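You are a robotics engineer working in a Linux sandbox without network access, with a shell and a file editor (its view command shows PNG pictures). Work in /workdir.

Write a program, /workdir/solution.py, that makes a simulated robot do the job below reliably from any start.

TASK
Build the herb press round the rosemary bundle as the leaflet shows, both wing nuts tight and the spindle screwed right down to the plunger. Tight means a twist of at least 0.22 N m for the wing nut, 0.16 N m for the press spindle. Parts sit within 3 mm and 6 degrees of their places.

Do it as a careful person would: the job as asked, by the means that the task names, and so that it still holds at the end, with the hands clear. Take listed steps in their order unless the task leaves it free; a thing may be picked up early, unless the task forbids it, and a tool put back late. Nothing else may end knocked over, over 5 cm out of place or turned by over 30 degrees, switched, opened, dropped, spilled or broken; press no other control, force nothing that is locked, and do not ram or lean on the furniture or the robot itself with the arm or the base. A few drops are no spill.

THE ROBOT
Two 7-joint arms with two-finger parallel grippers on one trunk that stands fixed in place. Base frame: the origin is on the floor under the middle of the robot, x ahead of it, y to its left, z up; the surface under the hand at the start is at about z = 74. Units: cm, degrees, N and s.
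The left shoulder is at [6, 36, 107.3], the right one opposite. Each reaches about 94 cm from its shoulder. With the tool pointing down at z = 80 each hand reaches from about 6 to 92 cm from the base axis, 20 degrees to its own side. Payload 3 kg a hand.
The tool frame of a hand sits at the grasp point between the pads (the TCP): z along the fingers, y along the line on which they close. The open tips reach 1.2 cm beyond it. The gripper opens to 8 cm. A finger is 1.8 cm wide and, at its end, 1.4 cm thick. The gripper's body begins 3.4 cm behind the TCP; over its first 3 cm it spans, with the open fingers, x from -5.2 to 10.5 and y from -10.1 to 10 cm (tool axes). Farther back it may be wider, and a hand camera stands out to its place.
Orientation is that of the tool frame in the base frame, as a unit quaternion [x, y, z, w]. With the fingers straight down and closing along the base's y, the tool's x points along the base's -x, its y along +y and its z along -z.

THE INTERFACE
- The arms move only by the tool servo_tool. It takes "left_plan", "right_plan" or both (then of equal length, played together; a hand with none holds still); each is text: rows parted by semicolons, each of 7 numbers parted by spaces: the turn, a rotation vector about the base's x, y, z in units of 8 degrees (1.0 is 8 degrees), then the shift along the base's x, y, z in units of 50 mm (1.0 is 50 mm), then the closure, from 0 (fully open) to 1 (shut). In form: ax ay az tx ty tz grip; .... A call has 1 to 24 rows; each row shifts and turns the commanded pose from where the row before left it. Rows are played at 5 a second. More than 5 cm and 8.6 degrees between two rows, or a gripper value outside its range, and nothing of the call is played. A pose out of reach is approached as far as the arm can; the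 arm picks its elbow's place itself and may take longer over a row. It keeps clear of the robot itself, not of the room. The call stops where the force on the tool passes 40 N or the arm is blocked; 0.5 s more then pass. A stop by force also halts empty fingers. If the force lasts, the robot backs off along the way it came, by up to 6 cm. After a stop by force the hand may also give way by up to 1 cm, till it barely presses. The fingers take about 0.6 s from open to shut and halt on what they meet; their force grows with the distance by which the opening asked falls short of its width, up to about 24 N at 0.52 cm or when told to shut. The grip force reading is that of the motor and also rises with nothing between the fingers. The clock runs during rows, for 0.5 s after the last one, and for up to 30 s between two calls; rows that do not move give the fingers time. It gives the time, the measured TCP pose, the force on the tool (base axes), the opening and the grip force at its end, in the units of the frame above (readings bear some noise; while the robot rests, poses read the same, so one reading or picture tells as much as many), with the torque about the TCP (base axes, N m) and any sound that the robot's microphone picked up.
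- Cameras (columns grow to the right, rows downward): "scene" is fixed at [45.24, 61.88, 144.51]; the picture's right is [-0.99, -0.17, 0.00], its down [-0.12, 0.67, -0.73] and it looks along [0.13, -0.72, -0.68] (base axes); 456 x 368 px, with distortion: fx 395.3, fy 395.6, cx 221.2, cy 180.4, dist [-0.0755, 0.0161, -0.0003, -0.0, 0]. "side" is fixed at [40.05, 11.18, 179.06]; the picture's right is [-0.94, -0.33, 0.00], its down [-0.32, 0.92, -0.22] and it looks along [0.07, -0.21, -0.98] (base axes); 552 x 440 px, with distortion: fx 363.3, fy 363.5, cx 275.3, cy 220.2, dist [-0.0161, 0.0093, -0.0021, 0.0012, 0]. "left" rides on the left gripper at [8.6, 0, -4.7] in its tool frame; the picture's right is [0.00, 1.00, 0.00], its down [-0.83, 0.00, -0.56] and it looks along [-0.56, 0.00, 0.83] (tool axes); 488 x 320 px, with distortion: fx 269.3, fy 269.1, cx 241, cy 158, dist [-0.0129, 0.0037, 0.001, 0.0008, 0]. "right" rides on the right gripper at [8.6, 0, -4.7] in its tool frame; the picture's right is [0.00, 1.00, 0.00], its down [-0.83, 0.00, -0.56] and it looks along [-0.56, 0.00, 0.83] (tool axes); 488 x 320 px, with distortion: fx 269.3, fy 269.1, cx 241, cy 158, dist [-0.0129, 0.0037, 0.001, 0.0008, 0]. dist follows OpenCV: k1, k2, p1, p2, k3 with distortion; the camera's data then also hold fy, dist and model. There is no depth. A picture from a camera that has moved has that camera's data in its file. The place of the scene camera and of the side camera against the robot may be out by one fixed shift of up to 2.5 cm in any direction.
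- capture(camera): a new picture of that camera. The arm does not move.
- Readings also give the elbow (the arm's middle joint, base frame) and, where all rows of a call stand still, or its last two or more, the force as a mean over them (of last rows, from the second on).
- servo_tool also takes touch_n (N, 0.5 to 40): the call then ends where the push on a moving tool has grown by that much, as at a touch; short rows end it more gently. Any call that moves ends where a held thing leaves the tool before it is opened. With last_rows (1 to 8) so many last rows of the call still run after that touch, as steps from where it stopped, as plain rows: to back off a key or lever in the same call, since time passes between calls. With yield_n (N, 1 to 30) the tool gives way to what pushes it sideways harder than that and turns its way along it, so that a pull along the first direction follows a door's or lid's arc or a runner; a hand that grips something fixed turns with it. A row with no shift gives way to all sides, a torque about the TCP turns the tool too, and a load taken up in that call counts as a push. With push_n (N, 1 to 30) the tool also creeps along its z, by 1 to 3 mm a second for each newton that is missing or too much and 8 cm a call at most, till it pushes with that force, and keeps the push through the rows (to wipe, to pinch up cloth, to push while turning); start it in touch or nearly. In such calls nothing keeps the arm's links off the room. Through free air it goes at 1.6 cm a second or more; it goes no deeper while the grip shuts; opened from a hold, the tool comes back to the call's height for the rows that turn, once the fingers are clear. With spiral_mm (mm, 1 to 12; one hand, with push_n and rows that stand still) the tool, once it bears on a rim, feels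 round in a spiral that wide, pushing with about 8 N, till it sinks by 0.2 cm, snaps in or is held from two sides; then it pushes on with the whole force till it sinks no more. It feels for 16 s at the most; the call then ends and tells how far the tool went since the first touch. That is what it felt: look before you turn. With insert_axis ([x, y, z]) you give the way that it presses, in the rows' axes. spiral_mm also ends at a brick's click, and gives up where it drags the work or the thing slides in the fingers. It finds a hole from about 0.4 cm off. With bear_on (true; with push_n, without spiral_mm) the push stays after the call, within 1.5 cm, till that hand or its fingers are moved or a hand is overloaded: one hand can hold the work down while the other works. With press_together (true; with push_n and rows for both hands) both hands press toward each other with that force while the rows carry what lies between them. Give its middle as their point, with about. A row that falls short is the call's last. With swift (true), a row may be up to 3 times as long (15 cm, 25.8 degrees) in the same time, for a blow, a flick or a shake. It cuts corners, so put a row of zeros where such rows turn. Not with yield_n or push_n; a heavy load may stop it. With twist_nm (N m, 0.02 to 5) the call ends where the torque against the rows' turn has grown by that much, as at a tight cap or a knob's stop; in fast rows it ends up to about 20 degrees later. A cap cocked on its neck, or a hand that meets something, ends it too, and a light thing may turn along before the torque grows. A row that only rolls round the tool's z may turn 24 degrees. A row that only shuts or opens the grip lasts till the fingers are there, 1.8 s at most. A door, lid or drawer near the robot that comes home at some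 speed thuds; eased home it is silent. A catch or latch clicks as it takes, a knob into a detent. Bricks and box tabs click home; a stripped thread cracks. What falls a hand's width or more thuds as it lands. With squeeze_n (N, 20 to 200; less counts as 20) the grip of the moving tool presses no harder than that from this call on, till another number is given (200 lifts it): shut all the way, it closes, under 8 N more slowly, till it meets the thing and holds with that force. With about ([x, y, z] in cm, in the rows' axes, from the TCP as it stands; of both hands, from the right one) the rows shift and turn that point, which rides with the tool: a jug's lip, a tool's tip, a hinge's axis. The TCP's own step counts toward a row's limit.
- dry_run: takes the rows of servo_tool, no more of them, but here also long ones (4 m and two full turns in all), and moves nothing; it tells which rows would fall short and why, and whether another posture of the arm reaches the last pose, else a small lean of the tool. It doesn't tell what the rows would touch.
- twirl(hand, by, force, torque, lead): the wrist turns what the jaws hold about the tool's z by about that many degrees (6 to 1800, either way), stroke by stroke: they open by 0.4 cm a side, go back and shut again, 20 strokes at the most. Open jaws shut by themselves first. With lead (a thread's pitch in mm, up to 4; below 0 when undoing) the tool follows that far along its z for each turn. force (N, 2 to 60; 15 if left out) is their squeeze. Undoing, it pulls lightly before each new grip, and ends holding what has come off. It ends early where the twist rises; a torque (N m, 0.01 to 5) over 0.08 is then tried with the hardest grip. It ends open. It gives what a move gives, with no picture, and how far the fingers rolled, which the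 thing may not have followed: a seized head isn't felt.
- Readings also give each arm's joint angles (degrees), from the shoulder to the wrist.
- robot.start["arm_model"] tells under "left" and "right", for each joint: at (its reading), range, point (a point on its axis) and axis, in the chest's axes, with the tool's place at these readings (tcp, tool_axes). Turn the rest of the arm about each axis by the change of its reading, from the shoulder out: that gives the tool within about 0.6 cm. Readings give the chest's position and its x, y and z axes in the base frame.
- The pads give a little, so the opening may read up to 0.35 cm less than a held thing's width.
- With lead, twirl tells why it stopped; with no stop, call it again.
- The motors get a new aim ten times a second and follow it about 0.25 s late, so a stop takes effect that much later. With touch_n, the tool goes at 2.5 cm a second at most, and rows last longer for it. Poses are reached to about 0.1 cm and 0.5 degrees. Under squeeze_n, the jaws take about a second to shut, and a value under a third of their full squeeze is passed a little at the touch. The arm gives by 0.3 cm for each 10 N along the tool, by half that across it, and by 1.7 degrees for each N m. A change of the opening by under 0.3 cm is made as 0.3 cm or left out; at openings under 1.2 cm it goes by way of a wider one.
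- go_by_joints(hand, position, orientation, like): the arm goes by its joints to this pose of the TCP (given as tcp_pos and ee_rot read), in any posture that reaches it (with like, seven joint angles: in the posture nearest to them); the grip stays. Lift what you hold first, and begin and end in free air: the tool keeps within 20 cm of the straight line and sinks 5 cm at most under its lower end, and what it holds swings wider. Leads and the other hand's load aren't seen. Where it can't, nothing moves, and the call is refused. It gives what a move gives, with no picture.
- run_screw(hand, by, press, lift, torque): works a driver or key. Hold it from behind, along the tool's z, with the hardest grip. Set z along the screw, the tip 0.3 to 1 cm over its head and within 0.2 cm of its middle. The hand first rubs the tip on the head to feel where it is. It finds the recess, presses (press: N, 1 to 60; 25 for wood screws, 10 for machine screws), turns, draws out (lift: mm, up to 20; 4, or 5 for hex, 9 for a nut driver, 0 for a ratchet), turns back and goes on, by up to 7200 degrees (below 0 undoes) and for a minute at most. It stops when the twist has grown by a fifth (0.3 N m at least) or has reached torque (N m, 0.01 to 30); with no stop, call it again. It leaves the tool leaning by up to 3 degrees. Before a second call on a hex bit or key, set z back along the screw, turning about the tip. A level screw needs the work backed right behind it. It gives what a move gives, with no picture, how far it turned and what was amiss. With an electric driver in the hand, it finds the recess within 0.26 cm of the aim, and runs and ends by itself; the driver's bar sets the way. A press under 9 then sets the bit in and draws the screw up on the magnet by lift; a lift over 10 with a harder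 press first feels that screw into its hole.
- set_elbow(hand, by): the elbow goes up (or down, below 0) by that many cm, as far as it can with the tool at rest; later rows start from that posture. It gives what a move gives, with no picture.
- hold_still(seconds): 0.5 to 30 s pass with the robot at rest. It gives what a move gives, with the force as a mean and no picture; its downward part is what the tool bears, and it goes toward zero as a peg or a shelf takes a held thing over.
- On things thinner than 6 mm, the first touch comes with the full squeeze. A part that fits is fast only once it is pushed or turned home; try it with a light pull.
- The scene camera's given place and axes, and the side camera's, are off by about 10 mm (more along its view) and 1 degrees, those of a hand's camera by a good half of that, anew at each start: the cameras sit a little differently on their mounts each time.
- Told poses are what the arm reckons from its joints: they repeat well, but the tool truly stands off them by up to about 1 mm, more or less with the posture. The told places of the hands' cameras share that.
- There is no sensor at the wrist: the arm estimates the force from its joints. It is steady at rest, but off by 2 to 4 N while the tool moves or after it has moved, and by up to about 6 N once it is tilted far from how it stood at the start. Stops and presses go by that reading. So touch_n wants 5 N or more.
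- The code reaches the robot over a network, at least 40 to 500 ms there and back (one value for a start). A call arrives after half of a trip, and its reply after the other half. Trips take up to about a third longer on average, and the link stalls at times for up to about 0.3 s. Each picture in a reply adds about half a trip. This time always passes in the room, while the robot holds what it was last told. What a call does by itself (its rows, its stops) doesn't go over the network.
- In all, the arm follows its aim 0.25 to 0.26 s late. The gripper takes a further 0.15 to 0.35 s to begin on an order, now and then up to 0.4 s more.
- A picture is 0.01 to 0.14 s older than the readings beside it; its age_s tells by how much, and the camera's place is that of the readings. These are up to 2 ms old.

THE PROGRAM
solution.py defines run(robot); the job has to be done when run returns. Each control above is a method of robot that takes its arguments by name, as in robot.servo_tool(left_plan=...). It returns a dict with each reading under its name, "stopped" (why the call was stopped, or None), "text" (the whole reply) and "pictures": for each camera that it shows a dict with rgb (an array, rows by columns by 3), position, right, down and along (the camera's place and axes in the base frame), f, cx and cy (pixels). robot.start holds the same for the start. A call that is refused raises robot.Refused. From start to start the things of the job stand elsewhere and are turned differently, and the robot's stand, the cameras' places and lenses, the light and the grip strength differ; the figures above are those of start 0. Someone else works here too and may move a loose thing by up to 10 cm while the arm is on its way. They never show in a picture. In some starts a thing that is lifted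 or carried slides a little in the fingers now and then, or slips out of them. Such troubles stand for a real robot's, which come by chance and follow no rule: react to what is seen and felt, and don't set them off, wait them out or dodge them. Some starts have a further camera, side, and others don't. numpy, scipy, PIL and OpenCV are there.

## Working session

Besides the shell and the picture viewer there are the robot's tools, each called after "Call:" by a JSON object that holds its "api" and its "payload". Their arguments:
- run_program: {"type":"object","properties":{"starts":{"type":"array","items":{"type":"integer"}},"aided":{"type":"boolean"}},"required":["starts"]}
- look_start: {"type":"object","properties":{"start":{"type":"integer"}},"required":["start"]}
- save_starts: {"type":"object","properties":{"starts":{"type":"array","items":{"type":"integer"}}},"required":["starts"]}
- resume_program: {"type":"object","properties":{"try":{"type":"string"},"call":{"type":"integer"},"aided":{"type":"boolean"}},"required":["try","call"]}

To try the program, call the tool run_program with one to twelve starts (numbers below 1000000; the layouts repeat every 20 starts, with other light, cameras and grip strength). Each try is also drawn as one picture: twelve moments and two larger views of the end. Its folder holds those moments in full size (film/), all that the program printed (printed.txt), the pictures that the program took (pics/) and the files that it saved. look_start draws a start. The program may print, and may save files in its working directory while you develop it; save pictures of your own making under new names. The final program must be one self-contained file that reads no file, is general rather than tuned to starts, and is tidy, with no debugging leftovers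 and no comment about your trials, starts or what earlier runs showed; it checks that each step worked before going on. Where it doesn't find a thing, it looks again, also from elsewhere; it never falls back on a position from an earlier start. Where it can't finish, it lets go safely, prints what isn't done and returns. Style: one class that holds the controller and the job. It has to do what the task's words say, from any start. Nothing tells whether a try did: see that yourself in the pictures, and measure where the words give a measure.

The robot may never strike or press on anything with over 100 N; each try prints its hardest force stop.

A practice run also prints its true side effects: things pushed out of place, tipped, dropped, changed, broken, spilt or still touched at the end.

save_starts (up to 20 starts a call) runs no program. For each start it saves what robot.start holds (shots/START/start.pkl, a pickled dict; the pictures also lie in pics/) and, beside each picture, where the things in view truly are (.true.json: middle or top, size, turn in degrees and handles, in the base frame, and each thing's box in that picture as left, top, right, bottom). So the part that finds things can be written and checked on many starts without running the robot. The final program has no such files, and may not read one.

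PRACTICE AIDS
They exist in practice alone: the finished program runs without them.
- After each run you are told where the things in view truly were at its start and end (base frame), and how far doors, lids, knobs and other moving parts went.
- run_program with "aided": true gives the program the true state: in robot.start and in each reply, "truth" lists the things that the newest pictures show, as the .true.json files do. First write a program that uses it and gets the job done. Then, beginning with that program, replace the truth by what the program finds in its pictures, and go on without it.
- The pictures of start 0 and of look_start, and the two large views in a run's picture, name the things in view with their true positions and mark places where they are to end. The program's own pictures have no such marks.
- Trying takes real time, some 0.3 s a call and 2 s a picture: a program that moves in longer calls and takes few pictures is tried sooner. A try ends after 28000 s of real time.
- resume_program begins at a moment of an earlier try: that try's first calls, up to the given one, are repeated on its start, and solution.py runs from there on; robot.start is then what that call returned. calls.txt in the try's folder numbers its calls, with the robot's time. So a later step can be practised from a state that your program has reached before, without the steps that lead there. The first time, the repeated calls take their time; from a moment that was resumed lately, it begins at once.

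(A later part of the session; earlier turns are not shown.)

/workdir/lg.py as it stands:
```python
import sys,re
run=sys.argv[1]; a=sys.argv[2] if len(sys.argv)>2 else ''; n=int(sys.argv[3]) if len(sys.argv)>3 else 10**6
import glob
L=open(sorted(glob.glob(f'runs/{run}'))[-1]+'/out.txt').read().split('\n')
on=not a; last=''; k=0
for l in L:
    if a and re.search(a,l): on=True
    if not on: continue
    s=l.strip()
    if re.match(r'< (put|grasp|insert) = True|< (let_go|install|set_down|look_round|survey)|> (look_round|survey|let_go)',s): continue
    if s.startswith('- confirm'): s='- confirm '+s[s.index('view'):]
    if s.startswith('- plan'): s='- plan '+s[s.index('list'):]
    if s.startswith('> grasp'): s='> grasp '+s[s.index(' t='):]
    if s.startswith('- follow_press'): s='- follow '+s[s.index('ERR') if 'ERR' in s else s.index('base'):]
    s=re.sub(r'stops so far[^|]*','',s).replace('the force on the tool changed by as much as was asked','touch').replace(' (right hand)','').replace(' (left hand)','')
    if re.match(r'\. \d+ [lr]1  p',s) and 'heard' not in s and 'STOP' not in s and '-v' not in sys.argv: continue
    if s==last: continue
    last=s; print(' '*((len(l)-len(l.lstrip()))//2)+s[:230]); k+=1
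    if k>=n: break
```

```bash
cd /workdir && cat src/35_search.py; cat dev/log.py; cat lq.sh
```

```text
def describe(view, white):
    """Adds to a view its maps: of what the fingers leave free, of the edges' directions and of the likeness to each colour."""
    height, width = view.image.shape[:2]
    pixels = np.mgrid[:width:4, :height:4].T
    ways = apply(CAMERA, 30 * rays(view, pixels.reshape(-1, 2)))
    free = ~hidden(view.fingers, ways, CAMERA[:3, 3], grow=0.3).reshape(pixels.shape[:2])
    view.free = np.pad(np.kron(free, np.ones((4, 4)))[2:height - 2, 2:width - 2], 2).astype(np.float32)
    dx, dy = (cv2.Sobel(view.image, -1, *order, scale=0.125) / (view.image + 25) for order in ((1, 0), (0, 1)))
    xx, yy, xy = (dx * dx).sum(axis=2), (dy * dy).sum(axis=2), (dx * dy).sum(axis=2)
    field = np.dstack([xx - yy, 2 * xy, xx + yy]) * (view.free / (xx + yy + 0.04 ** 2))[..., None]
    view.fields = [cv2.GaussianBlur(field[..., :2], (0, 0), blur)[::2, ::2].copy() for blur in (2.5, 7)]
    shades, wide = tints(view.image, white), cv2.GaussianBlur(field, (0, 0), 4)
    likeness = {name: np.exp(-0.5 * (((shades - np.float32(mean)) / np.float32(spread)) ** 2).sum(axis=2))
                for name, (mean, spread) in COLOURS.items()}
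    busy = np.clip((wide[..., 2] - np.hypot(wide[..., 0], wide[..., 1])) / 0.15, 0, 1)
    background = tints(cv2.resize(cv2.medianBlur(np.uint8(view.image[::2, ::2]), 21), (width, height)), white)
    distinct = np.clip(np.linalg.norm((shades - background) / (0.09, 0.14, 0.22), axis=2) - 0.25, 0, 1)
    likeness["glinting"] = np.sqrt(busy * distinct) * (0.3 + 0.7 * likeness["steel"])
    likeness["mirroring"] = np.maximum(likeness["steel"], 0.25 + 0.35 * busy)
    view.likeness = {name: np.uint8(255 * like + 0.5) for name, like in likeness.items()}


def without(view, parts):
    """A copy of a view in whose maps the known parts are blanked out, but for the flat ones that others may lie on."""
    free = np.ones(view.image.shape[:2], np.float32)
    for part in parts:
        for s in part.solids[2 if part.kind == "base" else 1 if part.kind in FLOORS else 0:]:
            pixels, depth = project(view, apply(part.pose, s.points))
            if depth.min() > 3:
                cv2.fillConvexPoly(free, cv2.convexHull(pixels.round().astype(np.int32)), 0)
    return changed(view, free=view.free * cv2.erode(free, np.ones((5, 5))))


def thinned(count, most):
    return np.unique((np.arange(most) * 0.618034 % 1 * count).astype(int))[:count]


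def look_scores(part, turn, spots, views, coarse=False):
    """How well the part, so turned and with its middle at each of the spots, meets the pictures' edges and colours."""
    edges, colours = np.zeros((2, len(spots), 2))
    skins = [(s.colour, s.skin[thinned(len(s.skin), 1 + 30 // len(part.solids))]) for s in part.solids]
    tiles = np.unique(np.floor((spots[:, :2] - spots[:, :2].min(axis=0)) / 14) @ [100, 1], return_inverse=True)[1]
    for tile in range(tiles.max() + 1):
        chosen = np.nonzero(tiles == tile)[0]
        middle = spots[chosen].mean(axis=0)
        at, shifts = pose(middle - turn @ part.middle, turn), (spots[chosen] - middle)[:, None]
        for view in views:
            pixel, depth = project(view, middle)
            margin = view.focal[0] * (part.radius + np.abs(shifts).max()) / max(depth, 1)
            if not 3 < depth < 62 or (np.abs(pixel - view.centre) > view.centre + margin).any():
                continue
            points, tangents = contour(part.solids, apply(inverse(at), view.eye[:3, 3]))
            if not len(points):
                continue
            some = thinned(len(points), 64)
            world = apply(at, points[some])
            du, dv = unit(project(view, world + 0.02 * tangents[some] @ turn.T)[0] - project(view, world)[0]).T
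            pixels = project(view, world + shifts)[0]
            field, free = sample(view.fields[1 if coarse or depth < 14 else 0], pixels / 2), sample(view.free, pixels)
            met = field[..., 0] * (dv * dv - du * du) - field[..., 1] * 2 * du * dv
            edges[chosen] += np.mean([free * met, free], axis=2).T
            for colour, skin in skins:
                pixels = project(view, apply(at, skin) + shifts)[0]
                free = sample(view.free, pixels)
                colours[chosen] += np.mean([free * sample(view.likeness[colour], pixels) / 255, free], axis=2).T / len(skins)
    least = min(0.6 * len(views), 1.2 + 0.25 * len(views)) or 1
    return edges[:, 0] / np.maximum(edges[:, 1], least), colours[:, 0] / np.maximum(colours[:, 1], least)


def ground(places, floors):
    """The height of the table, or of a flat thing on it, at each place."""
    height = np.full(places.shape[:-1], TABLE)
    for floor in floors:
        plate, local = floor.solids[0], (places[..., :2] - floor.pose[:2, 3]) @ floor.pose[:2, :2]
        height[(np.abs(local) < plate.outline.max(axis=0)).all(axis=-1)] = TABLE + plate.z1
    return height


def resting(part, turn, places, floors):
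    """Where the middle of a part, so turned, comes to rest at each place."""
    points = (part.cloud - part.middle) @ turn.T
    points = points[points[:, 2] < points[:, 2].min() + 1.7]
    points = np.vstack([points[thinned(len(points), 80)], points[points[:, 2].argmin()]])
    return np.column_stack([places, (ground(places[:, None] + points[:, :2], floors) - points[:, 2]).max(axis=1)])


def grid(low, high, step):
    """Points that fill a box of any dimension."""
    return np.mgrid[tuple(slice(a, b + 1e-6, step) for a, b in zip(low, high))].reshape(len(low), -1).T


def overlap(part, others):
    """The share of a part that lies within the ground or within other things that are known to be there."""
    points = apply(part.pose, part.cloud[thinned(len(part.cloud), 150)])
    near = [other for other in others
            if other.score > LIKELY and np.linalg.norm(centre(other) - centre(part)) < other.radius + part.radius]
    inside = points[:, 2] < ground(points, [other for other in near if other.kind in FLOORS]) - 0.4
    for other in near:
        own = apply(inverse(other.pose), points)
        inside |= hidden(other.solids[other.kind in FLOORS:], own, own + 0.01 * Z, grow=-0.2)
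    return inside.mean()


def rate(part, views, slack, others, **how):
    """Fits a part to the views and gives it a score, near 1 where its edges and colours are all there and it has room."""
    share = fit_pose(part, views, slack, others, **how)
    colour = look_scores(part, part.pose[:3, :3], centre(part)[None], views)[1][0]
    part.score = share / FULL_SHARE * min(1, colour / 0.3) * np.clip(1.2 - 4 * overlap(part, others), 0, 1)
    return part.score


def best_fit(part, choices, views, others, slack=(1, 1, 0.4, 10, 10, 10), count=4, **how):
    """A copy of the part at the best of many poses, given as pairs of an orientation and spots for its middle."""
    options = []
    for turn, spots in choices:
        edges, colours = look_scores(part, turn, spots, views)
        merit = edges * (colours + 0.2)
        options.append((merit.max(), pose(spots[merit.argmax()] - turn @ part.middle, turn)))
    trials = [changed(part, pose=at) for _, at in sorted(options, key=lambda option: -option[0])[:count]]
    for keep in (1 + count // 5, 1):
        trials = sorted(trials, key=lambda trial: -rate(trial, views, slack, others, **how))[:keep]
    return trials[0]


def search(kind, views, area, others, tries=8):
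    """The likeliest poses of a kind of part that rests within an area, as parts with a score, the best first."""
    part, stances, found = make_part(kind, np.eye(4)), STANCES[kind], []
    floors = [other for other in others if other.kind in FLOORS and kind not in FLOORS]
    blanked = [without(view, others) for view in views]
    large = part.radius > 8
    places = grid(*area, 1.5 if large else 0.8)
    rough = np.zeros(len(places))
    for turn in stances.rough:
        edges, colours = look_scores(part, turn, resting(part, turn, places, floors), blanked, large)
        rough = np.maximum(rough, (np.maximum(edges, 0) + stances.lenience) * colours)
    while not found or (len(found) < tries and rough.max() > 0 and found[-1].score <= SURE):
        place = places[rough.argmax()]
        rough[np.linalg.norm(places - place, axis=1) < 2.5] = 0
        near = grid(place - 2.4, place + 2.4, 0.6) if part.radius > 4 else grid(place - 1.2, place + 1.2, 0.4)
        nearest = np.argsort([np.linalg.norm(view.eye[:3, 3] - [*place, TABLE]) for view in views])
        seeing = [k for k in nearest if in_sight(views[k], np.array([[*place, TABLE + 2]]))[0]][:6]
        choices = [(turn, resting(part, turn, near, floors)) for turn in stances.all]
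        found.append(best_fit(part, choices, [blanked[k] for k in seeing], others))
        found[-1].views = [views[k] for k in seeing]
    return sorted(found, key=lambda trial: -trial.score)


def right_way_round(board, views):
    """The pose of a board, turned by half a turn if its stand is seen better that way."""
    poses = [board.pose @ pose(turn=Z * flip) for flip in (0, 180)]
    return max(poses, key=lambda at: fit_pose(make_part("stand", at, board.solids[1:2]), views, (0.2, 0.2, 0.1, 1, 1, 2)))


def slid(part, view, slides):
    """A copy of a held part, moved down the pads by the one of the slides that the picture shows best."""
    down, trials = -unit(Z - view.tool[:3, 1] * view.tool[2, 1]), []
    for by in slides:
        trial = changed(part, pose=shifted(part.pose, down * by))
        trial.score = fit_pose(trial, [view], (0.05, 0.05, 0.12, 0.2, 0.3, 1.5), (), view.tool, (2, 1.5, 1)) / FULL_SHARE
        points, tangents = visible_edges(view, trial, ())
        if len(points):
            match = match_edges(view, trial.pose, points, tangents, 1)
            across = np.abs(unit(match.pull) @ down)
            trials.append((trial, (match.met - 0.3) @ across, across.sum(), 0.04 * by if by > 0 else -0.15 * by))
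    most = max([5] + [count for _, _, count, _ in trials])
    return max(trials, key=lambda t: 0.5 * t[0].score + t[1] / most - t[3], default=[changed(part, score=0)])[0]


def swung(part, view, anyhow):
    """A copy of a held part at the best of the poses to which it may have swung, or tumbled anyhow, between the pads."""
    tool, held = view.tool, inverse(view.tool) @ part.pose
    swings = [pose(turn=[0, y, z]) for y in range(-48, 49, 8) for z in ((0, -20, 20, -40, 40) if anyhow else (0,))]
    rolls = [pose(turn=Z * roll) for roll in (range(0, 180, 20) if anyhow else (0,))]
    slides = grid((-1.5, 0, -0.9), (1.5, 0, 1.5), 0.3) @ tool[:3, :3].T
    poses = [tool @ swing @ held @ roll for swing in swings for roll in rolls]
    return best_fit(part, [(at[:3, :3], apply(at, part.middle) + slides) for at in poses], [view], (), LOOSE[anyhow], 6, axes=tool)


def find_leaflet(cloud, behind):
    """The leaflet, a card that stands like a tent behind some x, from the points seen in space."""
    cloud = cloud[(cloud[:, 2] > TABLE + 2) & (cloud[:, 0] > behind)]
    cloud = cloud[thinned(len(cloud), 600)]
    votes = [(0, 0.0, behind + 8, [-60, 60])]
    for yaw in range(-30, 31):
        depth = cloud @ heading(yaw) - (cloud[:, 2] - TABLE) * LEAFLET.slope
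        close = np.abs(depth - depth[:, None]) < 0.5
        if len(cloud) and close.sum(axis=1).max() > 8:
            k = close.sum(axis=1).argmax()
            low, high = np.percentile(cloud[close[k]] @ heading(yaw + 90), [4, 96])
            votes.append((close[k].sum(), yaw, depth[k], [min(low, high - LEAFLET.width), max(high, low + LEAFLET.width)]))
    _, yaw, depth, (low, high) = max(votes)
    section = LEAFLET.height * np.array([(0, 0), (2 * LEAFLET.slope, 0), (LEAFLET.slope, 1)])
    card = solid("white", section, -high, -low, place=pose(turn=X * 90), gap=1.0)
    return changed(make_part("leaflet", pose(TABLE * Z + (depth - 0.7) * heading(yaw), Z * yaw), [card]), score=1.0)


def spun(step, span=360, tilts=(0,), rolls=(0,)):
    """Orientations: rolled about the part's own axis, tilted about its x axis and then turned about the upright."""
    return [(pose(turn=Z * yaw) @ pose(turn=X * tilt) @ pose(turn=Z * roll))[:3, :3]
            for yaw in np.arange(0, span, step) for tilt in tilts for roll in rolls]


def round_stances(*fallen, span=360):
    upright = [np.eye(3)]
    return Record(rough=upright + spun(span / 6, span, fallen), lenience=0.05,
                  all=upright + spun(45, tilts=[14]) + spun(12, span, fallen))


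FULL_SHARE = 0.7
SURE, FAIR, LIKELY, MISSING = 0.8, 0.66, 0.45, 0.33
LOOSE = {False: (0.25, 0.05, 0.25, 1.5, 6, 1.5), True: (0.3, 0.15, 0.3, 10, 10, 10)}
FLOORS = ("left board", "right board", "base")
LEAFLET = Record(width=42, height=26.5, slope=0.364)
STANCES = {
    "left board": Record(rough=spun(8, 180), all=spun(3, 180), lenience=0.02),
    "right board": Record(rough=spun(8, 180), all=spun(3, 360), lenience=0.02),
    "base": Record(rough=spun(20, 180), all=spun(6, 180), lenience=0.1),
    "pan": round_stances(),
    "disc": round_stances(),
    "tube": round_stances(90, span=180),
    "bundle": round_stances(90, span=180),
    "plunger": round_stances(116),
    "sleeve": round_stances(90, span=180),
    "crossbar": Record(rough=spun(15, 180), all=spun(6, 180, tilts=[-90, -20, 0, 20, 90]), lenience=0.1),
    "nut": Record(rough=spun(90, tilts=[90]), lenience=0.3,
                  all=spun(20, 180) + spun(20, tilts=[90], rolls=[-54, -18, 0, 18, 54]) + spun(20, tilts=[123])),
    "spindle": Record(rough=spun(30, tilts=[75]), all=spun(15, 60) + spun(12, tilts=[70, 79], rolls=[-20, 0, 20]), lenience=0.1),
}


import resource, os, re, pickle, time, traceback, functools
LOG = Record(f=None, depth=0, views=[], truth={}, t0=time.time(), tag='')
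TRUE = {'base':'press base','pan':'drip pan','disc':'drain disc','tube':'sieve tube','bundle':'rosemary bundle','plunger':'red plunger','crossbar':'wooden crossbar','sleeve':'black sleeve','nut':'wing nut','spindle':'press spindle'}
def P(*a):
    LOG.f.write('  '*LOG.depth+' '.join(str(x) for x in a)+'\n'); LOG.f.flush()
def r2(v,n=2): return '['+' '.join(f'{x:.{n}f}' for x in np.ravel(v))+']'
def err(part):
    l=LOG.truth.get(TRUE.get(part.kind),[])
    s=f'{part.kind} {r2(centre(part))} tilt {angle_between(part.pose[:3,2],Z):.1f} sc {part.score:.2f}'
    if not l: return s
    t=min(l,key=lambda t:np.linalg.norm(centre(part)-t['centre']))
    return s+f" ERR {r2(centre(part)-t['centre'])} ttilt {t['tilt']} yaw {bearing(part.pose[:,0]):.0f}/{t['yaw']:.0f}"
def tl(h,T):
    l,y=swing_twist(T); return f'{h[0]} {r2(T[:3,3],1)} lean {np.linalg.norm(l):.0f} roll {wrist_roll(h,T)[0]:.0f} str {stretch(h,T):.0f}'
def brief(x):
    if isinstance(x,Record):
        if hasattr(x,'kind'): return err(x)
        if hasattr(x,'grip') and hasattr(x,'tool'): return f'way({tl(x.hand,x.tool)} glean {x.grip.lean} at {r2(x.grip.tool[:3,3],1)} cost {x.cost:.1f})'
        if hasattr(x,'mate'): return f'on {x.mate.kind} {r2(x.offset[:3,3],1)}'
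        if hasattr(x,'image'): return f'view{x.no}'
        return '.'
    if isinstance(x,np.ndarray): return r2(x[:3,3]) if x.shape==(4,4) else r2(x)
    if isinstance(x,list): return f'list{len(x)}'
    if isinstance(x,(float,np.floating)): return f'{x:.2f}'
    if isinstance(x,tuple): return ''
    return str(x)
def wrap_method(name,enter=True):
    f=getattr(HerbPress,name)
    @functools.wraps(f)
    def g(self,*a,**k):
        if enter: P(f'> {name}',*[brief(x) for x in a],f't={self.now["time_s"]} n={LOG.n} r={time.time()-LOG.t0:.0f}')
        LOG.depth+=1
        try: r=f(self,*a,**k)
        finally: LOG.depth-=1
        extra=''
        if name in('confirm','find','let_go','screw_down') and hasattr(a[0],'kind'): extra=err(a[0])
        if name=='measure_load': extra=err(self.load.part)+f' held {r2(self.load.held[:3,3])} ax {r2(self.load.held[:3,2])} x {r2(self.load.held[:3,0])} {LOG.fit/.7:.2f} {LOG.rates[-1:]}'
        if name=='stroke': extra=r2(self.load.part.pose[:3,3])
        if name=='lower': extra=f'left {self.aim[a[0]][2,3]-a[1]:.2f}'
        if name=='confirm': extra+=f' rate {LOG.rates[-1]}'
        if name=='follow_press': extra=err(self.part('base'))+f' fit {LOG.fit:.2f}'
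        if name=='first_look': extra=''.join('\n    '+err(p) for p in self.parts)
        if name=='follow_press': extra+=f' basescore {self.part("base").score:.2f}'
        if name in('confirm','measure_load'): LOG.rates=[]
        P(f'< {name}' if enter else f'- {name} '+' '.join(brief(x) for x in a[:2]),'=',brief(r),extra)
        return r
    setattr(HerbPress,name,g)
for n in 'first_look find look_closer look_round survey grasp put insert let_go set_down make_room install screw_down bring_base_near'.split(): wrap_method(n)
for n in 'confirm follow_press measure_load plan lower stroke wanted_shift'.split(): wrap_method(n,False)
LOG.rates=[]; LOG.n=0; LOG.fit=0
_rate,_fit,_call,_snap,_reach=rate,fit_pose,HerbPress.call,HerbPress.snap,HerbPress.in_reach
def rate(*a,**k):
    r=_rate(*a,**k); LOG.rates.append(round(float(r),2)); return r
def fit_pose(*a,**k):
    LOG.fit=_fit(*a,**k); return LOG.fit
def note(r):
    if r.get('truth'):
        T={}
        for t in r['truth']: T.setdefault(t['name'],[]).append(t)
        LOG.truth.update(T)
def call(self,control,**k):
    r=_call(self,control,**k); LOG.n+=1; note(r)
    if control=='set_elbow': P(f". {LOG.n} elbow {k['hand']} {r[k['hand']+'_elbow']} q={r2(r[k['hand']+'_joint angles'],0)} t={r['time_s']}",[l for l in r['text'].split('\n') if not re.match(r'(time_s|left_|right_|chest|truth|\w+ joints allow)',l)])
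    if control=='servo_tool':
        h='left' if 'left_plan' in k else 'right'; n=self.now
        extra=[l for l in n['text'].split('\n') if l and not re.match(r'(time_s|left_|right_|chest|truth|\w+ joints allow|\w+ hand: (played|all))',l)]
        opts={a:b for a,b in k.items() if 'plan' not in a}; rows=k[h+'_plan'].count(';')+1
        if opts or r['stopped'] or rows==1 or any('heard' in l or 'reach' in l for l in extra):
            P(f". {LOG.n} {h[0]}{rows} {opts or ''} p={n[h+'_tcp_pos']} F={n[h+'_ft_force']} M={n[h+'_moment'][2]} w={n[h+'_gripper_width']} g={n[h+'_finger_force']} q={r2(n[h+'_joint angles'][2:],0)}",'STOP' if r['stopped'] else '',' | '.join(extra).replace("the commanded pose now lies on the row's line, as far along as the tool got",'')[:330])
    return r
def snap(self,hand):
    v=_snap(self,hand); v.no=len(LOG.views)
    LOG.views.append(dict(pic={k:(cv2.imencode('.png',x)[1] if k=='rgb' else x) for k,x in self.now['pictures'][hand].items()},hand=hand,width=self.width(hand),truth=self.now.get('truth'),n=LOG.n,t=self.now['time_s'],
        parts=[(p.kind,p.pose.copy(),p.mate is not None) for p in self.parts],held=self.load and (self.load.part.kind,self.load.held.copy())))
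    return v
def in_reach(self,hand,*tools):
    r=_reach(self,hand,*tools); LOG.n+=1
    if not r: P('  unreachable',tl(hand,tools[-1]))
    return r
_look=HerbPress.look
def look(self,hand):
    before=[p.score for p in self.parts]; v=_look(self,hand)
    for p,b in zip(self.parts,before):
        if p.score<b: P('MISSED',f'view{v.no}',err(p))
    return v
HerbPress.call,HerbPress.snap,HerbPress.in_reach,HerbPress.look=call,snap,in_reach,look
_init=HerbPress.__init__
def init(self,robot): _init(self,robot); LOG.press=self
HerbPress.__init__=init
def traced(name):
    f=getattr(HerbPress,name)
    def g(self):
        try: return f(self)
        except Exception: P(traceback.format_exc()[-900:]); raise
    setattr(HerbPress,name,g)
traced('build'); traced('finish')
_run=run
def run(robot):
    LOG.f=open('out.txt','w'); note(robot.start)
    try: _run(robot)
    except Exception: P(traceback.format_exc()); print('CRASH',traceback.format_exc()[-300:])
    finally:
        s=LOG.press; P('end',s.now['time_s'],'real',round(time.time()-LOG.t0),s.undone)
        print('t',s.now['time_s'],'real',round(time.time()-LOG.t0),'MB',resource.getrusage(resource.RUSAGE_SELF).ru_maxrss//1024)
        pickle.dump(dict(views=LOG.views,bias=s.bias,mounts=s.mounts,white=s.white,leaflet=[{**vars(p),'solids':[vars(x) for x in p.solids]} for p in s.parts if p.kind=='leaflet'][0],parts=[(p.kind,p.pose,p.mate is not None) for p in s.parts]),open('log.pkl','wb'))
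#!/bin/bash
# lq.sh RUN FROM-regex N : terse log
python lg.py "$1" "$2" 100000 | grep -vE '^ *- (stroke|follow|lower)|twist_nm.*q=\[[-0-9 ]+\] *$|> (insert|look_closer)|< look_closer|touch_n.*q=\[[-0-9 ]+\] *$|- plan list[0-9]+ = None' | sed -E 's/ r=[0-9]+//; s/stopped in row [0-9]+: //; s/; the commanded pose is now the measured one//; s/ x \[[^]]*\]//' | uniq | head -${3:-80} | cut -c1-${4:-190}
```

```bash
cd /workdir && ./lq.sh 022_start232 'install nut' 110
```

```text
> install nut [67.63 -47.75 75.63] tilt 86.2 sc 0.79 ERR [0.03 0.05 0.03] ttilt 90 yaw 135/135 on base [-7.8 0.0 14.8] t=367.8 n=201
 > find nut [67.63 -47.75 75.63] tilt 86.2 sc 0.79 ERR [0.03 0.05 0.03] ttilt 90 yaw 135/135 t=367.8 n=201
    . 202 elbow right [29.4, -32.81, 129.79] q=[-2 33 29 94 -18 57 -125] t=369.9 ['right hand out of reach, approached as far as the arm can: row 1']
 < find = True nut [67.63 -47.78 75.61] tilt 89.5 sc 1.00 ERR [0.03 0.02 0.01] ttilt 90 yaw 135/135
 - plan list36 = way(r [67.7 -47.7 76.1] lean 1 roll -34 str 55 glean -90 at [0.0 0.0 1.2] cost 5.4)
 > grasp  t=385.4 n=210
  - confirm view55 = True nut [67.63 -47.78 75.62] tilt 88.8 sc 1.00 ERR [0.03 0.02 0.02] ttilt 90 yaw 135/135 rate 1.06
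  . 215 r1 {'squeeze_n': 200} p=[67.67, -47.68, 76.07] F=[-1.3, -2.4, 1.5] M=-0.05 w=1.35 g=45.3 q=[3 108 -2 30 -10]
 - measure_load view56 = True nut [68.88 -47.47 80.59] tilt 100.2 sc 1.00 ERR [1.18 -0.17 -1.01] ttilt 89 yaw 174/-179 held [-1.05 -0.81 1.24] ax [-0.10 0.98 0.19] 1.16 [1.03]
 > set_down on base [-7.8 0.0 14.8] t=405.1 n=217
  > put on right board [7.5 -4.5 0.8] t=405.1 n=217
   - measure_load view57 = True nut [65.52 -50.79 78.47] tilt 100.3 sc 1.00 ERR [-0.98 0.71 -1.03] ttilt 89 yaw -36/-29 held [-1.05 -0.81 1.24] ax [-0.10 0.98 0.19] 0.81 []
   MISSED view58 nut [65.64 -50.78 75.64] tilt 100.2 sc 0.00 ERR [0.54 3.52 -8.26] ttilt 88 yaw -36/-28
   - confirm view58 = False nut [65.64 -50.78 75.64] tilt 100.2 sc 0.00 ERR [0.54 3.52 -8.26] ttilt 88 yaw -36/-28 rate 0.0
 > find nut [65.64 -50.78 75.64] tilt 100.2 sc 0.00 ERR [0.54 3.52 -8.26] ttilt 88 yaw -36/-28 t=422.0 n=227
    . 344 elbow right [9.68, -38.99, 139.6] q=[-133 12 145 129 -5 66 21] t=661.6 ['right hand out of reach, approached as far as the arm can: row 1']
 < find = True nut [58.55 48.23 75.46] tilt 58.3 sc 1.00 ERR [-13.55 84.83 -0.14] ttilt 90 yaw -123/16
 - plan list17 = way(l [58.4 48.5 75.5] lean 32 roll -12 str 50 glean 90 at [0.0 0.0 1.4] cost 3.3)
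 > grasp  t=713.2 n=371
  MISSED view133 nut [58.55 48.23 75.46] tilt 58.3 sc 0.00 ERR [-13.55 84.83 -0.14] ttilt 90 yaw -123/16
  - confirm view133 = False nut [58.55 48.23 75.46] tilt 58.3 sc 0.00 ERR [-13.55 84.83 -0.14] ttilt 90 yaw -123/16 rate 0.02
 < grasp = False
 > find nut [58.55 48.23 75.46] tilt 58.3 sc 0.00 ERR [-13.55 84.83 -0.14] ttilt 90 yaw -123/16 t=722.2 n=373
   . 427 l19  p=[66.97, 13.55, 100.31] F=[-1.4, -0.8, 1.9] M=0.06 w=8.01 g=0.2 q=[43 103 -16 55 -60]  right hand out of reach, approached as far as the arm can: row 18 (row 18: joint 1, 7 at
    . 451 elbow right [-0.41, -44.11, 138.31] q=[-158 28 142 146 -20 58 -1] t=890.1 ['right hand out of reach, approached as far as the arm can: row 1']
   . 482 l19  p=[67.07, 13.47, 100.15] F=[-0.4, -0.1, 1.7] M=0.1 w=8.01 g=0.2 q=[47 103 -19 55 -59]  right hand out of reach, approached as far as the arm can: row 18 (row 18: joint 1, 7 at 
    . 500 elbow right [-0.89, -45.41, 137.79] q=[-154 30 139 146 -22 59 0] t=995.2 ['right hand out of reach, approached as far as the arm can: row 1']
    MISSED view200 nut [72.06 -36.57 75.63] tilt 90.0 sc 0.00 ERR [-0.04 0.03 0.03] ttilt 90 yaw 15/16
    . 509 elbow right [19.5, -33.0, 136.89] q=[-149 -12 147 143 6 26 60] t=1014.5 ['right hand out of reach, approached as far as the arm can: row 1']
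 < find = True nut [58.58 48.20 75.44] tilt 59.5 sc 1.00 ERR [-13.52 84.80 -0.16] ttilt 90 yaw -125/16
 > find nut [72.06 -36.57 75.63] tilt 90.0 sc 0.00 ERR [-0.04 0.03 0.03] ttilt 90 yaw 15/16 t=1037.0 n=520
    . 522 elbow right [-0.21, -42.39, 138.69] q=[-163 26 148 146 -16 57 -4] t=1044.0 ['right hand out of reach, approached as far as the arm can: row 1']
    . 525 elbow right [29.39, -29.8, 129.2] q=[-158 -34 158 106 13 40 55] t=1050.4 ['right hand out of reach, approached as far as the arm can: row 1']
 < find = True nut [72.07 -36.64 75.66] tilt 88.1 sc 1.00 ERR [-0.03 -0.04 0.06] ttilt 90 yaw 15/16
  . 530 elbow right [29.98, -30.29, 128.69] q=[-158 -36 153 105 28 44 -80] t=1061.9 ['right hand out of reach, approached as far as the arm can: row 1']
  . 531 r15  p=[44.93, -48.05, 103.97] F=[-0.3, -2.5, -1.6] M=0.04 w=8.01 g=0.0 q=[130 145 -29 62 6]  heard: thud
 - plan list17 = way(l [58.5 48.5 75.5] lean 30 roll -13 str 50 glean 90 at [0.0 0.0 1.4] cost 3.5)
 > grasp  t=1065.6 n=533
  . 534 elbow left [0.9, 38.42, 139.51] q=[0 -23 -17 146 -8 56 -11] t=1067.6 ['left hand out of reach, approached as far as the arm can: row 1']
  MISSED view211 nut [58.58 48.20 75.44] tilt 59.5 sc 0.00 ERR [-11.52 82.60 -0.46] ttilt 0 yaw -125/-109
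  - confirm view211 = False nut [58.58 48.20 75.44] tilt 59.5 sc 0.00 ERR [-11.52 82.60 -0.46] ttilt 0 yaw -125/-109 rate 0.02
 < grasp = False
 > find nut [58.58 48.20 75.44] tilt 59.5 sc 0.00 ERR [-11.52 82.60 -0.46] ttilt 0 yaw -125/-109 t=1073.1 n=536
   . 590 l19  p=[67.06, 13.49, 100.34] F=[-0.6, -1.0, 1.0] M=0.02 w=8.01 g=0.1 q=[40 103 -14 54 -62]  right hand out of reach, approached as far as the arm can: row 18 (row 18: joint 1, 7 at
    . 603 elbow right [27.91, -27.1, 129.9] q=[-148 -33 150 110 20 40 50] t=1210.8 ['right hand out of reach, approached as far as the arm can: row 1']
    . 606 elbow right [27.29, -28.01, 130.8] q=[-149 -31 150 115 25 36 -16] t=1215.4 ['right hand out of reach, approached as far as the arm can: row 1']
 < find = True nut [70.10 -34.44 75.87] tilt 0.0 sc 1.00 ERR [-0.00 -0.04 -0.03] ttilt 0 yaw 71/-109
 - plan list27 = way(r [70.1 -34.4 76.0] lean 0 roll 85 str 56 glean 0 at [0.0 0.0 1.3] cost 2.6)
 > grasp  t=1218.1 n=609
  . 610 elbow right [28.61, -29.11, 129.8] q=[-153 -33 150 110 28 42 -81] t=1222.1 ['right hand out of reach, approached as far as the arm can: row 1']
  - confirm view249 = True nut [70.10 -34.45 75.87] tilt 0.0 sc 1.00 ERR [-0.00 -0.05 -0.03] ttilt 0 yaw 71/-109 rate 1.04
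  . 615 r1 {'squeeze_n': 200} p=[70.04, -34.4, 76.08] F=[0.5, -2.6, -0.4] M=0.01 w=1.51 g=45.1 q=[137 101 52 46 -160]
 - measure_load view250 = True nut [70.04 -34.44 81.90] tilt 0.2 sc 1.00 ERR [-0.16 0.06 -0.00] ttilt 1 yaw 71/-74 held [0.00 -0.00 1.25] ax [0.00 -0.00 -1.00] 1.08 [1.0]
 > set_down on base [-7.8 0.0 14.8] t=1234.6 n=617
  > put on right board [-10.0 -7.0 0.8] t=1234.6 n=617
   . 619 elbow right [30.8, -27.91, 126.9] q=[-154 -40 154 105 26 41 -146] t=1236.9 ['right hand out of reach, approached as far as the arm can: row 1']
   - measure_load view251 = True nut [64.63 -33.30 78.72] tilt 0.3 sc 1.00 ERR [-0.07 0.10 0.02] ttilt 1 yaw 56/-89 held [0.00 -0.00 1.25] ax [0.00 -0.00 -1.00] 0.74 [1.04]
   - confirm view252 = True nut [64.86 -33.48 75.87] tilt 0.0 sc 1.00 ERR [0.06 0.02 -0.03] ttilt 0 yaw 65/-90 rate 0.67
 - plan list48 = way(r [64.9 -33.5 76.3] lean 0 roll 17 str 51 glean 0 at [0.0 0.0 1.6] cost 0.0)
 > grasp  t=1248.0 n=630
  . 631 elbow right [27.7, -29.99, 130.99] q=[-157 -30 160 119 17 34 -125] t=1251.2 ['right hand out of reach, approached as far as the arm can: row 1']
  - confirm view253 = True nut [64.85 -33.50 75.87] tilt 0.0 sc 1.00 ERR [0.05 -0.00 -0.03] ttilt 0 yaw 71/-90 rate 0.72
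  . 636 r1 {'squeeze_n': 200} p=[64.78, -33.57, 76.34] F=[-0.1, -3.2, -2.1] M=-0.1 w=1.51 g=45.2 q=[139 113 51 38 -101]
 - measure_load view254 = True nut [64.79 -33.52 81.86] tilt 0.3 sc 1.00 ERR [-0.01 -0.02 -0.04] ttilt 0 yaw 72/-89 held [-0.00 -0.00 1.55] ax [-0.00 -0.00 -1.00] 0.55 [0.55]
 > put on base [-7.8 0.0 14.8] t=1262.0 n=638
  . 640 elbow right [27.91, -27.31, 129.9] q=[-149 -33 151 118 27 35 -87] t=1264.3 ['right hand out of reach, approached as far as the arm can: row 1']
  - measure_load view255 = True nut [76.00 -12.83 92.61] tilt 0.2 sc 1.00 ERR [0.00 -0.13 0.01] ttilt 0 yaw 112/-48 held [-0.00 -0.00 1.55] ax [-0.00 -0.00 -1.00] 0.66 [0.66]
    . 645 r9 {'touch_n': 6} p=[75.93, -12.87, 90.28] F=[0.9, -2.5, 0.2] M=-0.17 w=1.51 g=44.7 q=[138 76 37 64 -112] STOP touch;
 > screw_down nut [75.90 -12.91 89.88] tilt 0.0 sc 1.00 ERR [-0.00 -0.11 -0.02] ttilt 0 yaw 113/-46 on base [-7.8 0.0 14.8] t=1272.8 n=645
   . 695 r23 {'twist_nm': 0.42000000000000004} p=[75.93, -12.92, 89.9] F=[1.0, -2.0, -0.8] M=-0.23 w=1.48 g=45.1 q=[131 76 43 67 -94] STOP the torque grew by the amount asked; the commanded 
 < screw_down = True nut [75.89 -12.97 89.07] tilt 0.0 sc 0.00 ERR [-0.01 -0.07 -0.03] ttilt 0 yaw 113/-63
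 > find nut [75.89 -12.97 89.07] tilt 0.0 sc 0.00 ERR [-0.01 -0.07 -0.03] ttilt 0 yaw 113/-63 t=1404.8 n=699
    . 700 elbow right [29.71, -22.52, 125.31] q=[-142 -43 152 74 21 68 -81] t=1406.5 ['right hand out of reach, approached as far as the arm can: row 1']
    . 703 elbow right [27.42, -22.59, 128.01] q=[-139 -37 153 80 14 64 54] t=1413.4 ['right hand out of reach, approached as far as the arm can: row 1']
 < find = True nut [75.93 -12.91 89.09] tilt 0.0 sc 1.00 ERR [0.03 -0.01 -0.01] ttilt 0 yaw 117/-63
> install nut [72.07 -36.64 75.66] tilt 88.1 sc 1.00 ERR [-0.03 -0.04 0.06] ttilt 90 yaw 15/16 on base [7.8 0.0 14.8] t=1419.8 n=707
 - plan list48 = way(r [72.1 -36.9 76.3] lean 18 roll 73 str 60 glean 70 at [0.0 0.0 1.4] cost 3.0)
 > grasp  t=1419.8 n=709
  - confirm view259 = True nut [72.07 -36.62 75.65] tilt 89.1 sc 1.00 ERR [-0.03 -0.02 0.05] ttilt 90 yaw 15/16 rate 1.11
  . 714 r1 {'squeeze_n': 200} p=[72.14, -36.9, 76.27] F=[-0.6, -2.6, 0.0] M=-0.17 w=3.72 g=45.5 q=[131 88 69 70 -145]
 - measure_load view260 = True nut [72.05 -36.60 81.67] tilt 88.9 sc 1.00 ERR [-0.05 0.00 0.07] ttilt 90 yaw 15/16 held [-1.12 -0.00 1.05] ax [0.94 0.00 -0.34] 1.24 []
 > put on right board [7.3 2.3 4.3] t=1438.4 n=716
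  . 718 elbow right [33.69, -29.8, 123.49] q=[-158 -48 148 92 48 62 -137] t=1440.6 ['right hand out of reach, approached as far as the arm can: row 1']
  - measure_load view261 = True nut [72.47 -51.32 82.12] tilt 0.2 sc 1.00 ERR [-0.03 0.08 -0.08] ttilt 1 yaw 10/9 held [-1.12 -0.00 1.05] ax [0.94 0.00 -0.34] 1.18 [0.99]
  - confirm view262 = True nut [72.45 -51.21 79.37] tilt 0.0 sc 1.00 ERR [0.05 -0.01 -0.03] ttilt 0 yaw 8/8 rate 0.92
 - plan list48 = way(r [72.5 -51.2 79.8] lean 0 roll -24 str 60 glean 0 at [0.0 0.0 1.6] cost 0.3)
 > grasp  t=1455.6 n=730
  - confirm view263 = True nut [72.40 -51.20 79.37] tilt 0.0 sc 1.00 ERR [0.00 -0.00 -0.03] ttilt 0 yaw 8/8 rate 1.13
  . 735 r1 {'squeeze_n': 200} p=[72.38, -51.22, 79.83] F=[-0.4, -0.8, -0.4] M=0.18 w=1.59 g=44.9 q=[129 91 55 56 -50]
 - measure_load view264 = True nut [72.43 -51.24 85.43] tilt 0.2 sc 1.00 ERR [-0.07 -0.04 0.03] ttilt 0 yaw 8/8 held [-0.00 -0.00 1.55] ax [-0.00 0.00 -1.00] 1.20 [0.68]
 > put on base [7.8 0.0 14.8] t=1470.5 n=737
  . 739 elbow right [33.08, -32.92, 125.2] q=[-164 -44 145 95 30 51 -39] t=1472.7 ['right hand out of reach, approached as far as the arm can: row 1']
  - measure_load view265 = True nut [61.45 -7.07 92.57] tilt 0.1 sc 1.00 ERR [0.05 0.03 -0.03] ttilt 0 yaw 113/112 held [-0.00 -0.00 1.55] ax [-0.00 0.00 -1.00] 1.22 []
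    . 744 r9 {'touch_n': 6} p=[61.46, -7.13, 90.27] F=[1.6, -0.8, -0.4] M=0.02 w=1.59 g=45.0 q=[142 109 25 48 -102] STOP touch;
 > screw_down nut [61.45 -7.04 89.88] tilt 0.0 sc 1.00 ERR [0.05 0.06 -0.02] ttilt 0 yaw 113/113 on base [7.8 0.0 14.8] t=1482.4 n=744
   . 794 r23 {'twist_nm': 0.42000000000000004} p=[61.41, -7.11, 89.97] F=[1.4, -1.5, -1.1] M=-0.17 w=1.48 g=45.1 q=[135 109 32 50 -73] STOP the torque grew by the amount asked; the commanded
 < screw_down = True nut [61.39 -7.06 89.06] tilt 0.0 sc 0.00 ERR [-0.01 0.04 -0.04] ttilt 0 yaw 113/96
 > find nut [61.39 -7.06 89.06] tilt 0.0 sc 0.00 ERR [-0.01 0.04 -0.04] ttilt 0 yaw 113/96 t=1610.8 n=801
    . 804 elbow right [16.89, -22.7, 135.1] q=[-111 -19 138 111 12 53 54] t=1616.9 ['right hand out of reach, approached as far as the arm can: row 1']
 < find = True nut [61.42 -7.12 89.08] tilt 0.0 sc 1.00 ERR [0.02 -0.02 -0.02] ttilt 0 yaw 96/96
> install spindle [75.28 -57.86 75.94] tilt 69.0 sc 0.87 ERR [0.08 -0.06 -0.06] ttilt 68 yaw 141/-90 on crossbar [0.0 0.0 1.6] t=1623.0 n=808
 - plan list17 = way(r [75.4 -57.6 76.6] lean 21 roll -137 str 63 glean 90 at [0.5 0.0 4.6] cost 4.1)
 > grasp  t=1623.0 n=810
  - confirm view269 = True spindle [75.19 -57.82 76.03] tilt 68.6 sc 0.87 ERR [-0.01 -0.02 0.03] ttilt 68 yaw 139/-90 rate 0.89
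  . 816 r1 {'squeeze_n': 200} p=[75.31, -57.65, 76.65] F=[-1.7, -2.2, -0.3] M=0.09 w=1.04 g=44.6 q=[123 80 87 70 65]
 - measure_load view270 = True spindle [75.16 -57.82 82.06] tilt 68.8 sc 0.87 ERR [-0.04 -0.12 0.06] ttilt 69 yaw 139/-89 held [-4.60 -0.00 0.50] ax [1.00 -0.00 -0.00] 0.98 []
 > put on crossbar [0.0 0.0 1.6] t=1646.6 n=818
  . 820 elbow right [37.23, -33.59, 116.7] q=[-163 -64 125 83 78 69 67] t=1648.8 ['right hand out of reach, approached as far as the arm can: row 1']
  - measure_load view271 = True spindle [68.69 -10.04 94.90] tilt 0.2 sc 0.87 ERR [0.09 -0.14 -0.10] ttilt 0 yaw 174/-66 held [-4.60 -0.00 0.50] ax [1.00 -0.00 -0.00] 1.01 []
    . 827 r9 {'touch_n': 6} p=[68.72, -10.54, 92.74] F=[-1.6, -3.3, 0.1] M=-0.1 w=1.04 g=45.0 q=[136 92 115 117 45] STOP touch;
```

```bash
cd /workdir && cat t58.py; cat lab2.py | head -60; ./lq.sh 022_start232 'install nut' 14 400 | tail -8; python lg.py 022_start232 'put on right board \[7.5 -4.5' 20 | cut -c1-260
```

```text
from lab2 import *
L=Log(sys.argv[1]); ims=[]; kinds=sys.argv[2].split(',')
for k in map(int,sys.argv[3:]):
    l=L.raw[k]; print(k,l['n'],[(t['name'][-7:],t['centre'],t['tilt'],t['yaw']) for t in l['truth'] if t['name'] in [TRUE[x] for x in kinds]])
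    ps=L.parts(k); v=L.view(k)
    if l['held']:
        h=max([p for p in ps if p.kind==l['held'][0] and not p.mate],key=lambda p:centre(p)[2]); h.pose=v.tool@l['held'][1]
    ims.append(label(draw(v,[p for p in ps if p.kind in kinds],1,others=ps),k))
tile(ims,3,'a')
import pickle,glob,sys,os,time
for f in sorted(glob.glob('/workdir/src/*.py')): exec(compile(open(f).read(),f,'exec'))
TRUE = {'base':'press base','pan':'drip pan','disc':'drain disc','tube':'sieve tube','bundle':'rosemary bundle','plunger':'red plunger','crossbar':'wooden crossbar','sleeve':'black sleeve','nut':'wing nut','spindle':'press spindle'}
np.set_printoptions(precision=2,suppress=True,linewidth=200)
def r2(v,n=2): return '['+' '.join(f'{x:.{n}f}' for x in np.ravel(v))+']'
class Log:
    def __init__(s,run):
        s.dir=sorted(glob.glob(f'/workdir/runs/{run}'))[-1]
        s.d=pickle.load(open(s.dir+'/log.pkl','rb')); s.raw=s.d['views']; s.cache={}
    def view(s,k):
        if k not in s.cache:
            l=s.raw[k]; pic=dict(l['pic']); pic['rgb']=cv2.imdecode(pic['rgb'],1)
            v=make_view(pic,l['hand'],l['width']); v.rgb=pic['rgb']
            v.tool=shifted(v.tool,-s.d['bias'][v.hand]); v.eye=v.tool@s.d['mounts'][v.hand]; describe(v,s.d['white'][v.hand]); v.no=k
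            s.cache[k]=v
        return s.cache[k]
    def parts(s,k):
        out=[make_part(kind,p.copy()) if kind!='leaflet' else s.leaflet() for kind,p,m in s.raw[k]['parts']]
        for p,(_,_,m) in zip(out,s.raw[k]['parts']): p.score=1.0; p.mate=out[0] if m else None
        if out and all(p.kind!='leaflet' for p in out): out.append(s.leaflet())
        return out
    def leaflet(s):
        c=s.d['leaflet']
        if isinstance(c,dict): return Record(**{**c,'solids':[Record(**x) for x in c['solids']]})
        f=c[c[:,2]<74.1]; a=unit(f[-1]-f[0]); yaw=bearing(a)-90; h=LEAFLET.height
        card=solid("white",h*np.array([(0,0),(2*LEAFLET.slope,0),(LEAFLET.slope,1)]),-np.linalg.norm(f[-1]-f[0]),0,place=pose(turn=X*90),gap=1.0)
        return changed(make_part("leaflet",pose(f[0],Z*yaw),[card]),score=1.0)
    def truth(s,k,kind,near):
        l=[t for t in s.raw[k]['truth'] or [] if t['name']==TRUE[kind]]
        return min(l,key=lambda t:np.linalg.norm(np.subtract(t['centre'],near))) if l else None
    def press(s,k):
        class R: start={'left_tcp_pos':[45,48,104],'right_tcp_pos':[45,-48,104],'left_ee_rot':[0,1,0,0],'right_ee_rot':[0,1,0,0],'text':''}
        p=HerbPress(R()); p.parts=s.parts(k); p.mounts=s.d['mounts']; p.in_reach=lambda *a:True; p.working=s.raw[k]['hand']
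        return p
def draw(v,parts,sc=2,crop=None,pad=10,size=None,others=None):
    im=cv2.resize((255*(v.rgb[:,:,::-1]/255.)**0.75).astype(np.uint8),None,fx=sc,fy=sc,interpolation=cv2.INTER_CUBIC); U=[]
    for p in parts:
        e=visible_edges(v,p,parts if others is None else others)
        if not len(e[0]): continue
        m=match_edges(v,p.pose,*e,1)
        if crop is None or p is crop: U.append(m.pixels)
        for u,o,w in zip(m.pixels,m.offset,m.met):
            cv2.circle(im,tuple(np.round(((u+.5)*sc-.5)*4).astype(int)),4,(0,255,0) if w>0.3 else (0,0,255),-1,cv2.LINE_AA,2)
    if crop is not None and U:
        U=np.vstack(U); c=(U.min(0)+U.max(0))/2; r=(U.max(0)-U.min(0)).max()/2+pad
        im=cv2.getRectSubPix(im,(int(2*r*sc),)*2,tuple(c*sc))
    if size: im=cv2.resize(im,(size,size),interpolation=cv2.INTER_AREA)
    return im[::-1,::-1].copy()
def tile(ims,cols,name):
    h,w=max(i.shape[0] for i in ims),max(i.shape[1] for i in ims)
    ims=[np.pad(i,((0,h-i.shape[0]),(0,w-i.shape[1]),(0,0))) for i in ims]
    while len(ims)%cols: ims.append(np.zeros_like(ims[0]))
    cv2.imwrite(f'/workdir/v/{name}.png',np.vstack([np.hstack(ims[i:i+cols]) for i in range(0,len(ims),cols)]))
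def label(im,t): return cv2.putText(im,str(t),(4,16),0,0.55,(0,255,255),1,cv2.LINE_AA)
import re
def closer_calls(L,kind):
    """(start n, guess centre, view numbers, result line) of each look_closer."""
    lines=open(L.dir+'/out.txt').read().split('\n'); out=[]
    for i,l in enumerate(lines):
        m=re.search(r'> look_closer '+kind+r' \[(\S+) (\S+) (\S+)\].* n=(\d+)',l)
  - confirm view55 = True nut [67.63 -47.78 75.62] tilt 88.8 sc 1.00 ERR [0.03 0.02 0.02] ttilt 90 yaw 135/135 rate 1.06
  . 215 r1 {'squeeze_n': 200} p=[67.67, -47.68, 76.07] F=[-1.3, -2.4, 1.5] M=-0.05 w=1.35 g=45.3 q=[3 108 -2 30 -10]
 - measure_load view56 = True nut [68.88 -47.47 80.59] tilt 100.2 sc 1.00 ERR [1.18 -0.17 -1.01] ttilt 89 yaw 174/-179 held [-1.05 -0.81 1.24] ax [-0.10 0.98 0.19] 1.16 [1.03]
 > set_down on base [-7.8 0.0 14.8] t=405.1 n=217
  > put on right board [7.5 -4.5 0.8] t=405.1 n=217
   - measure_load view57 = True nut [65.52 -50.79 78.47] tilt 100.3 sc 1.00 ERR [-0.98 0.71 -1.03] ttilt 89 yaw -36/-29 held [-1.05 -0.81 1.24] ax [-0.10 0.98 0.19] 0.81 []
   MISSED view58 nut [65.64 -50.78 75.64] tilt 100.2 sc 0.00 ERR [0.54 3.52 -8.26] ttilt 88 yaw -36/-28
   - confirm view58 = False nut [65.64 -50.78 75.64] tilt 100.2 sc 0.00 ERR [0.54 3.52 -8.26] ttilt 88 yaw -36/-28 rate 0.0
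  > put on right board [7.5 -4.5 0.8] t=405.1 n=217 r=1246
   - measure_load view57 = True nut [65.52 -50.79 78.47] tilt 100.3 sc 1.00 ERR [-0.98 0.71 -1.03] ttilt 89 yaw -36/-29 held [-1.05 -0.81 1.24] ax [-0.10 0.98 0.19] x [0.99 0.12 -0.09] 0.81 []
   - follow ERR [-0.02 -0.06 -0.05] ttilt 0 yaw 158/158 fit 0.57 basescore 1.00
   > insert right [66.80 -51.14 77.38] on right board [7.5 -4.5 0.8] [0.00 0.00 0.00] t=414.1 n=221 r=1286
    . 222 r5 {'touch_n': 8} p=[66.81, -51.14, 77.96] F=[-1.1, -3.1, -0.3] M=-0.11 w=1.35 g=45.0 q=[28 106 -32 39 -144]
     . 223 r5 {'touch_n': 6} p=[66.85, -51.12, 77.2] F=[-1.4, -2.9, -1.2] M=-0.1 w=1.35 g=45.2 q=[28 106 -33 39 -143]
    - lower right 77.38 = None left -0.18
   MISSED view58 nut [65.64 -50.78 75.64] tilt 100.2 sc 0.00 ERR [0.54 3.52 -8.26] ttilt 88 yaw -36/-28
   - follow ERR [-0.02 -0.06 -0.05] ttilt 0 yaw 158/158 fit 0.04 basescore 1.00
   - confirm view58 = False nut [65.64 -50.78 75.64] tilt 100.2 sc 0.00 ERR [0.54 3.52 -8.26] ttilt 88 yaw -36/-28 rate 0.0
 > find nut [65.64 -50.78 75.64] tilt 100.2 sc 0.00 ERR [0.54 3.52 -8.26] ttilt 88 yaw -36/-28 t=422.0 n=227 r=1320
  > look_closer nut [65.64 -50.78 75.64] tilt 100.2 sc 0.00 ERR [0.54 3.52 -8.26] ttilt 88 yaw -36/-28 list14 t=422.0 n=227 r=1320
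   - follow ERR [-0.02 -0.06 -0.05] ttilt 0 yaw 158/158 fit 0.68 basescore 1.00
  < look_closer = nut [67.38 -52.30 76.55] tilt 88.9 sc 0.03 ERR [6.18 -2.30 -9.05] ttilt 89 yaw -115/-133
  > look_closer nut [72.00 -57.06 77.09] tilt 75.2 sc 0.47 ERR [-0.10 -20.46 1.49] ttilt 90 yaw -156/16 list14 t=450.2 n=240 r=1416
   - follow ERR [-0.02 -0.06 -0.05] ttilt 0 yaw 158/158 fit 0.69 basescore 1.00
  < look_closer = nut [73.65 -57.72 76.43] tilt 90.7 sc 0.47 ERR [5.95 -1.72 -10.67] ttilt 89 yaw 126/-137
  > look_closer nut [71.97 -58.99 74.30] tilt 128.3 sc 0.42 ERR [4.27 -2.99 -12.80] ttilt 89 yaw -54/-137 list14 t=467.3 n=246 r=1454
   - follow ERR [-0.02 -0.06 -0.05] ttilt 0 yaw 158/158 fit 0.75 basescore 1.00
  < look_closer = nut [72.95 -59.02 75.24] tilt 125.6 sc 0.39 ERR [5.25 -1.22 -9.06] ttilt 89 yaw -86/-138
```

```bash
cd /workdir && python t58.py 022_start232 nut 55 56 57 58 59 133
```

```text
55 212 [('ing nut', [72.1, -36.6, 75.6], 90, 16.0), ('ing nut', [67.6, -47.8, 75.6], 90, 135.0)]
56 217 [('ing nut', [72.1, -36.6, 75.6], 90, 16.0), ('ing nut', [67.7, -47.3, 81.6], 89, -179.0)]
57 220 [('ing nut', [72.1, -36.6, 75.6], 90, 16.0), ('ing nut', [66.5, -51.5, 79.5], 89, -29.0)]
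58 227 [('ing nut', [72.1, -36.6, 75.6], 90, 16.0), ('ing nut', [65.1, -54.3, 83.9], 88, -28.0)]
59 230 [('ing nut', [72.1, -36.6, 75.6], 90, 16.0), ('ing nut', [68.5, -47.4, 85.7], 89, 107.0)]
133 373 [('ing nut', [72.1, -36.6, 75.6], 90, 16.0), ('ing nut', [45.0, -44.4, 103.6], 88, -179.0)]
```

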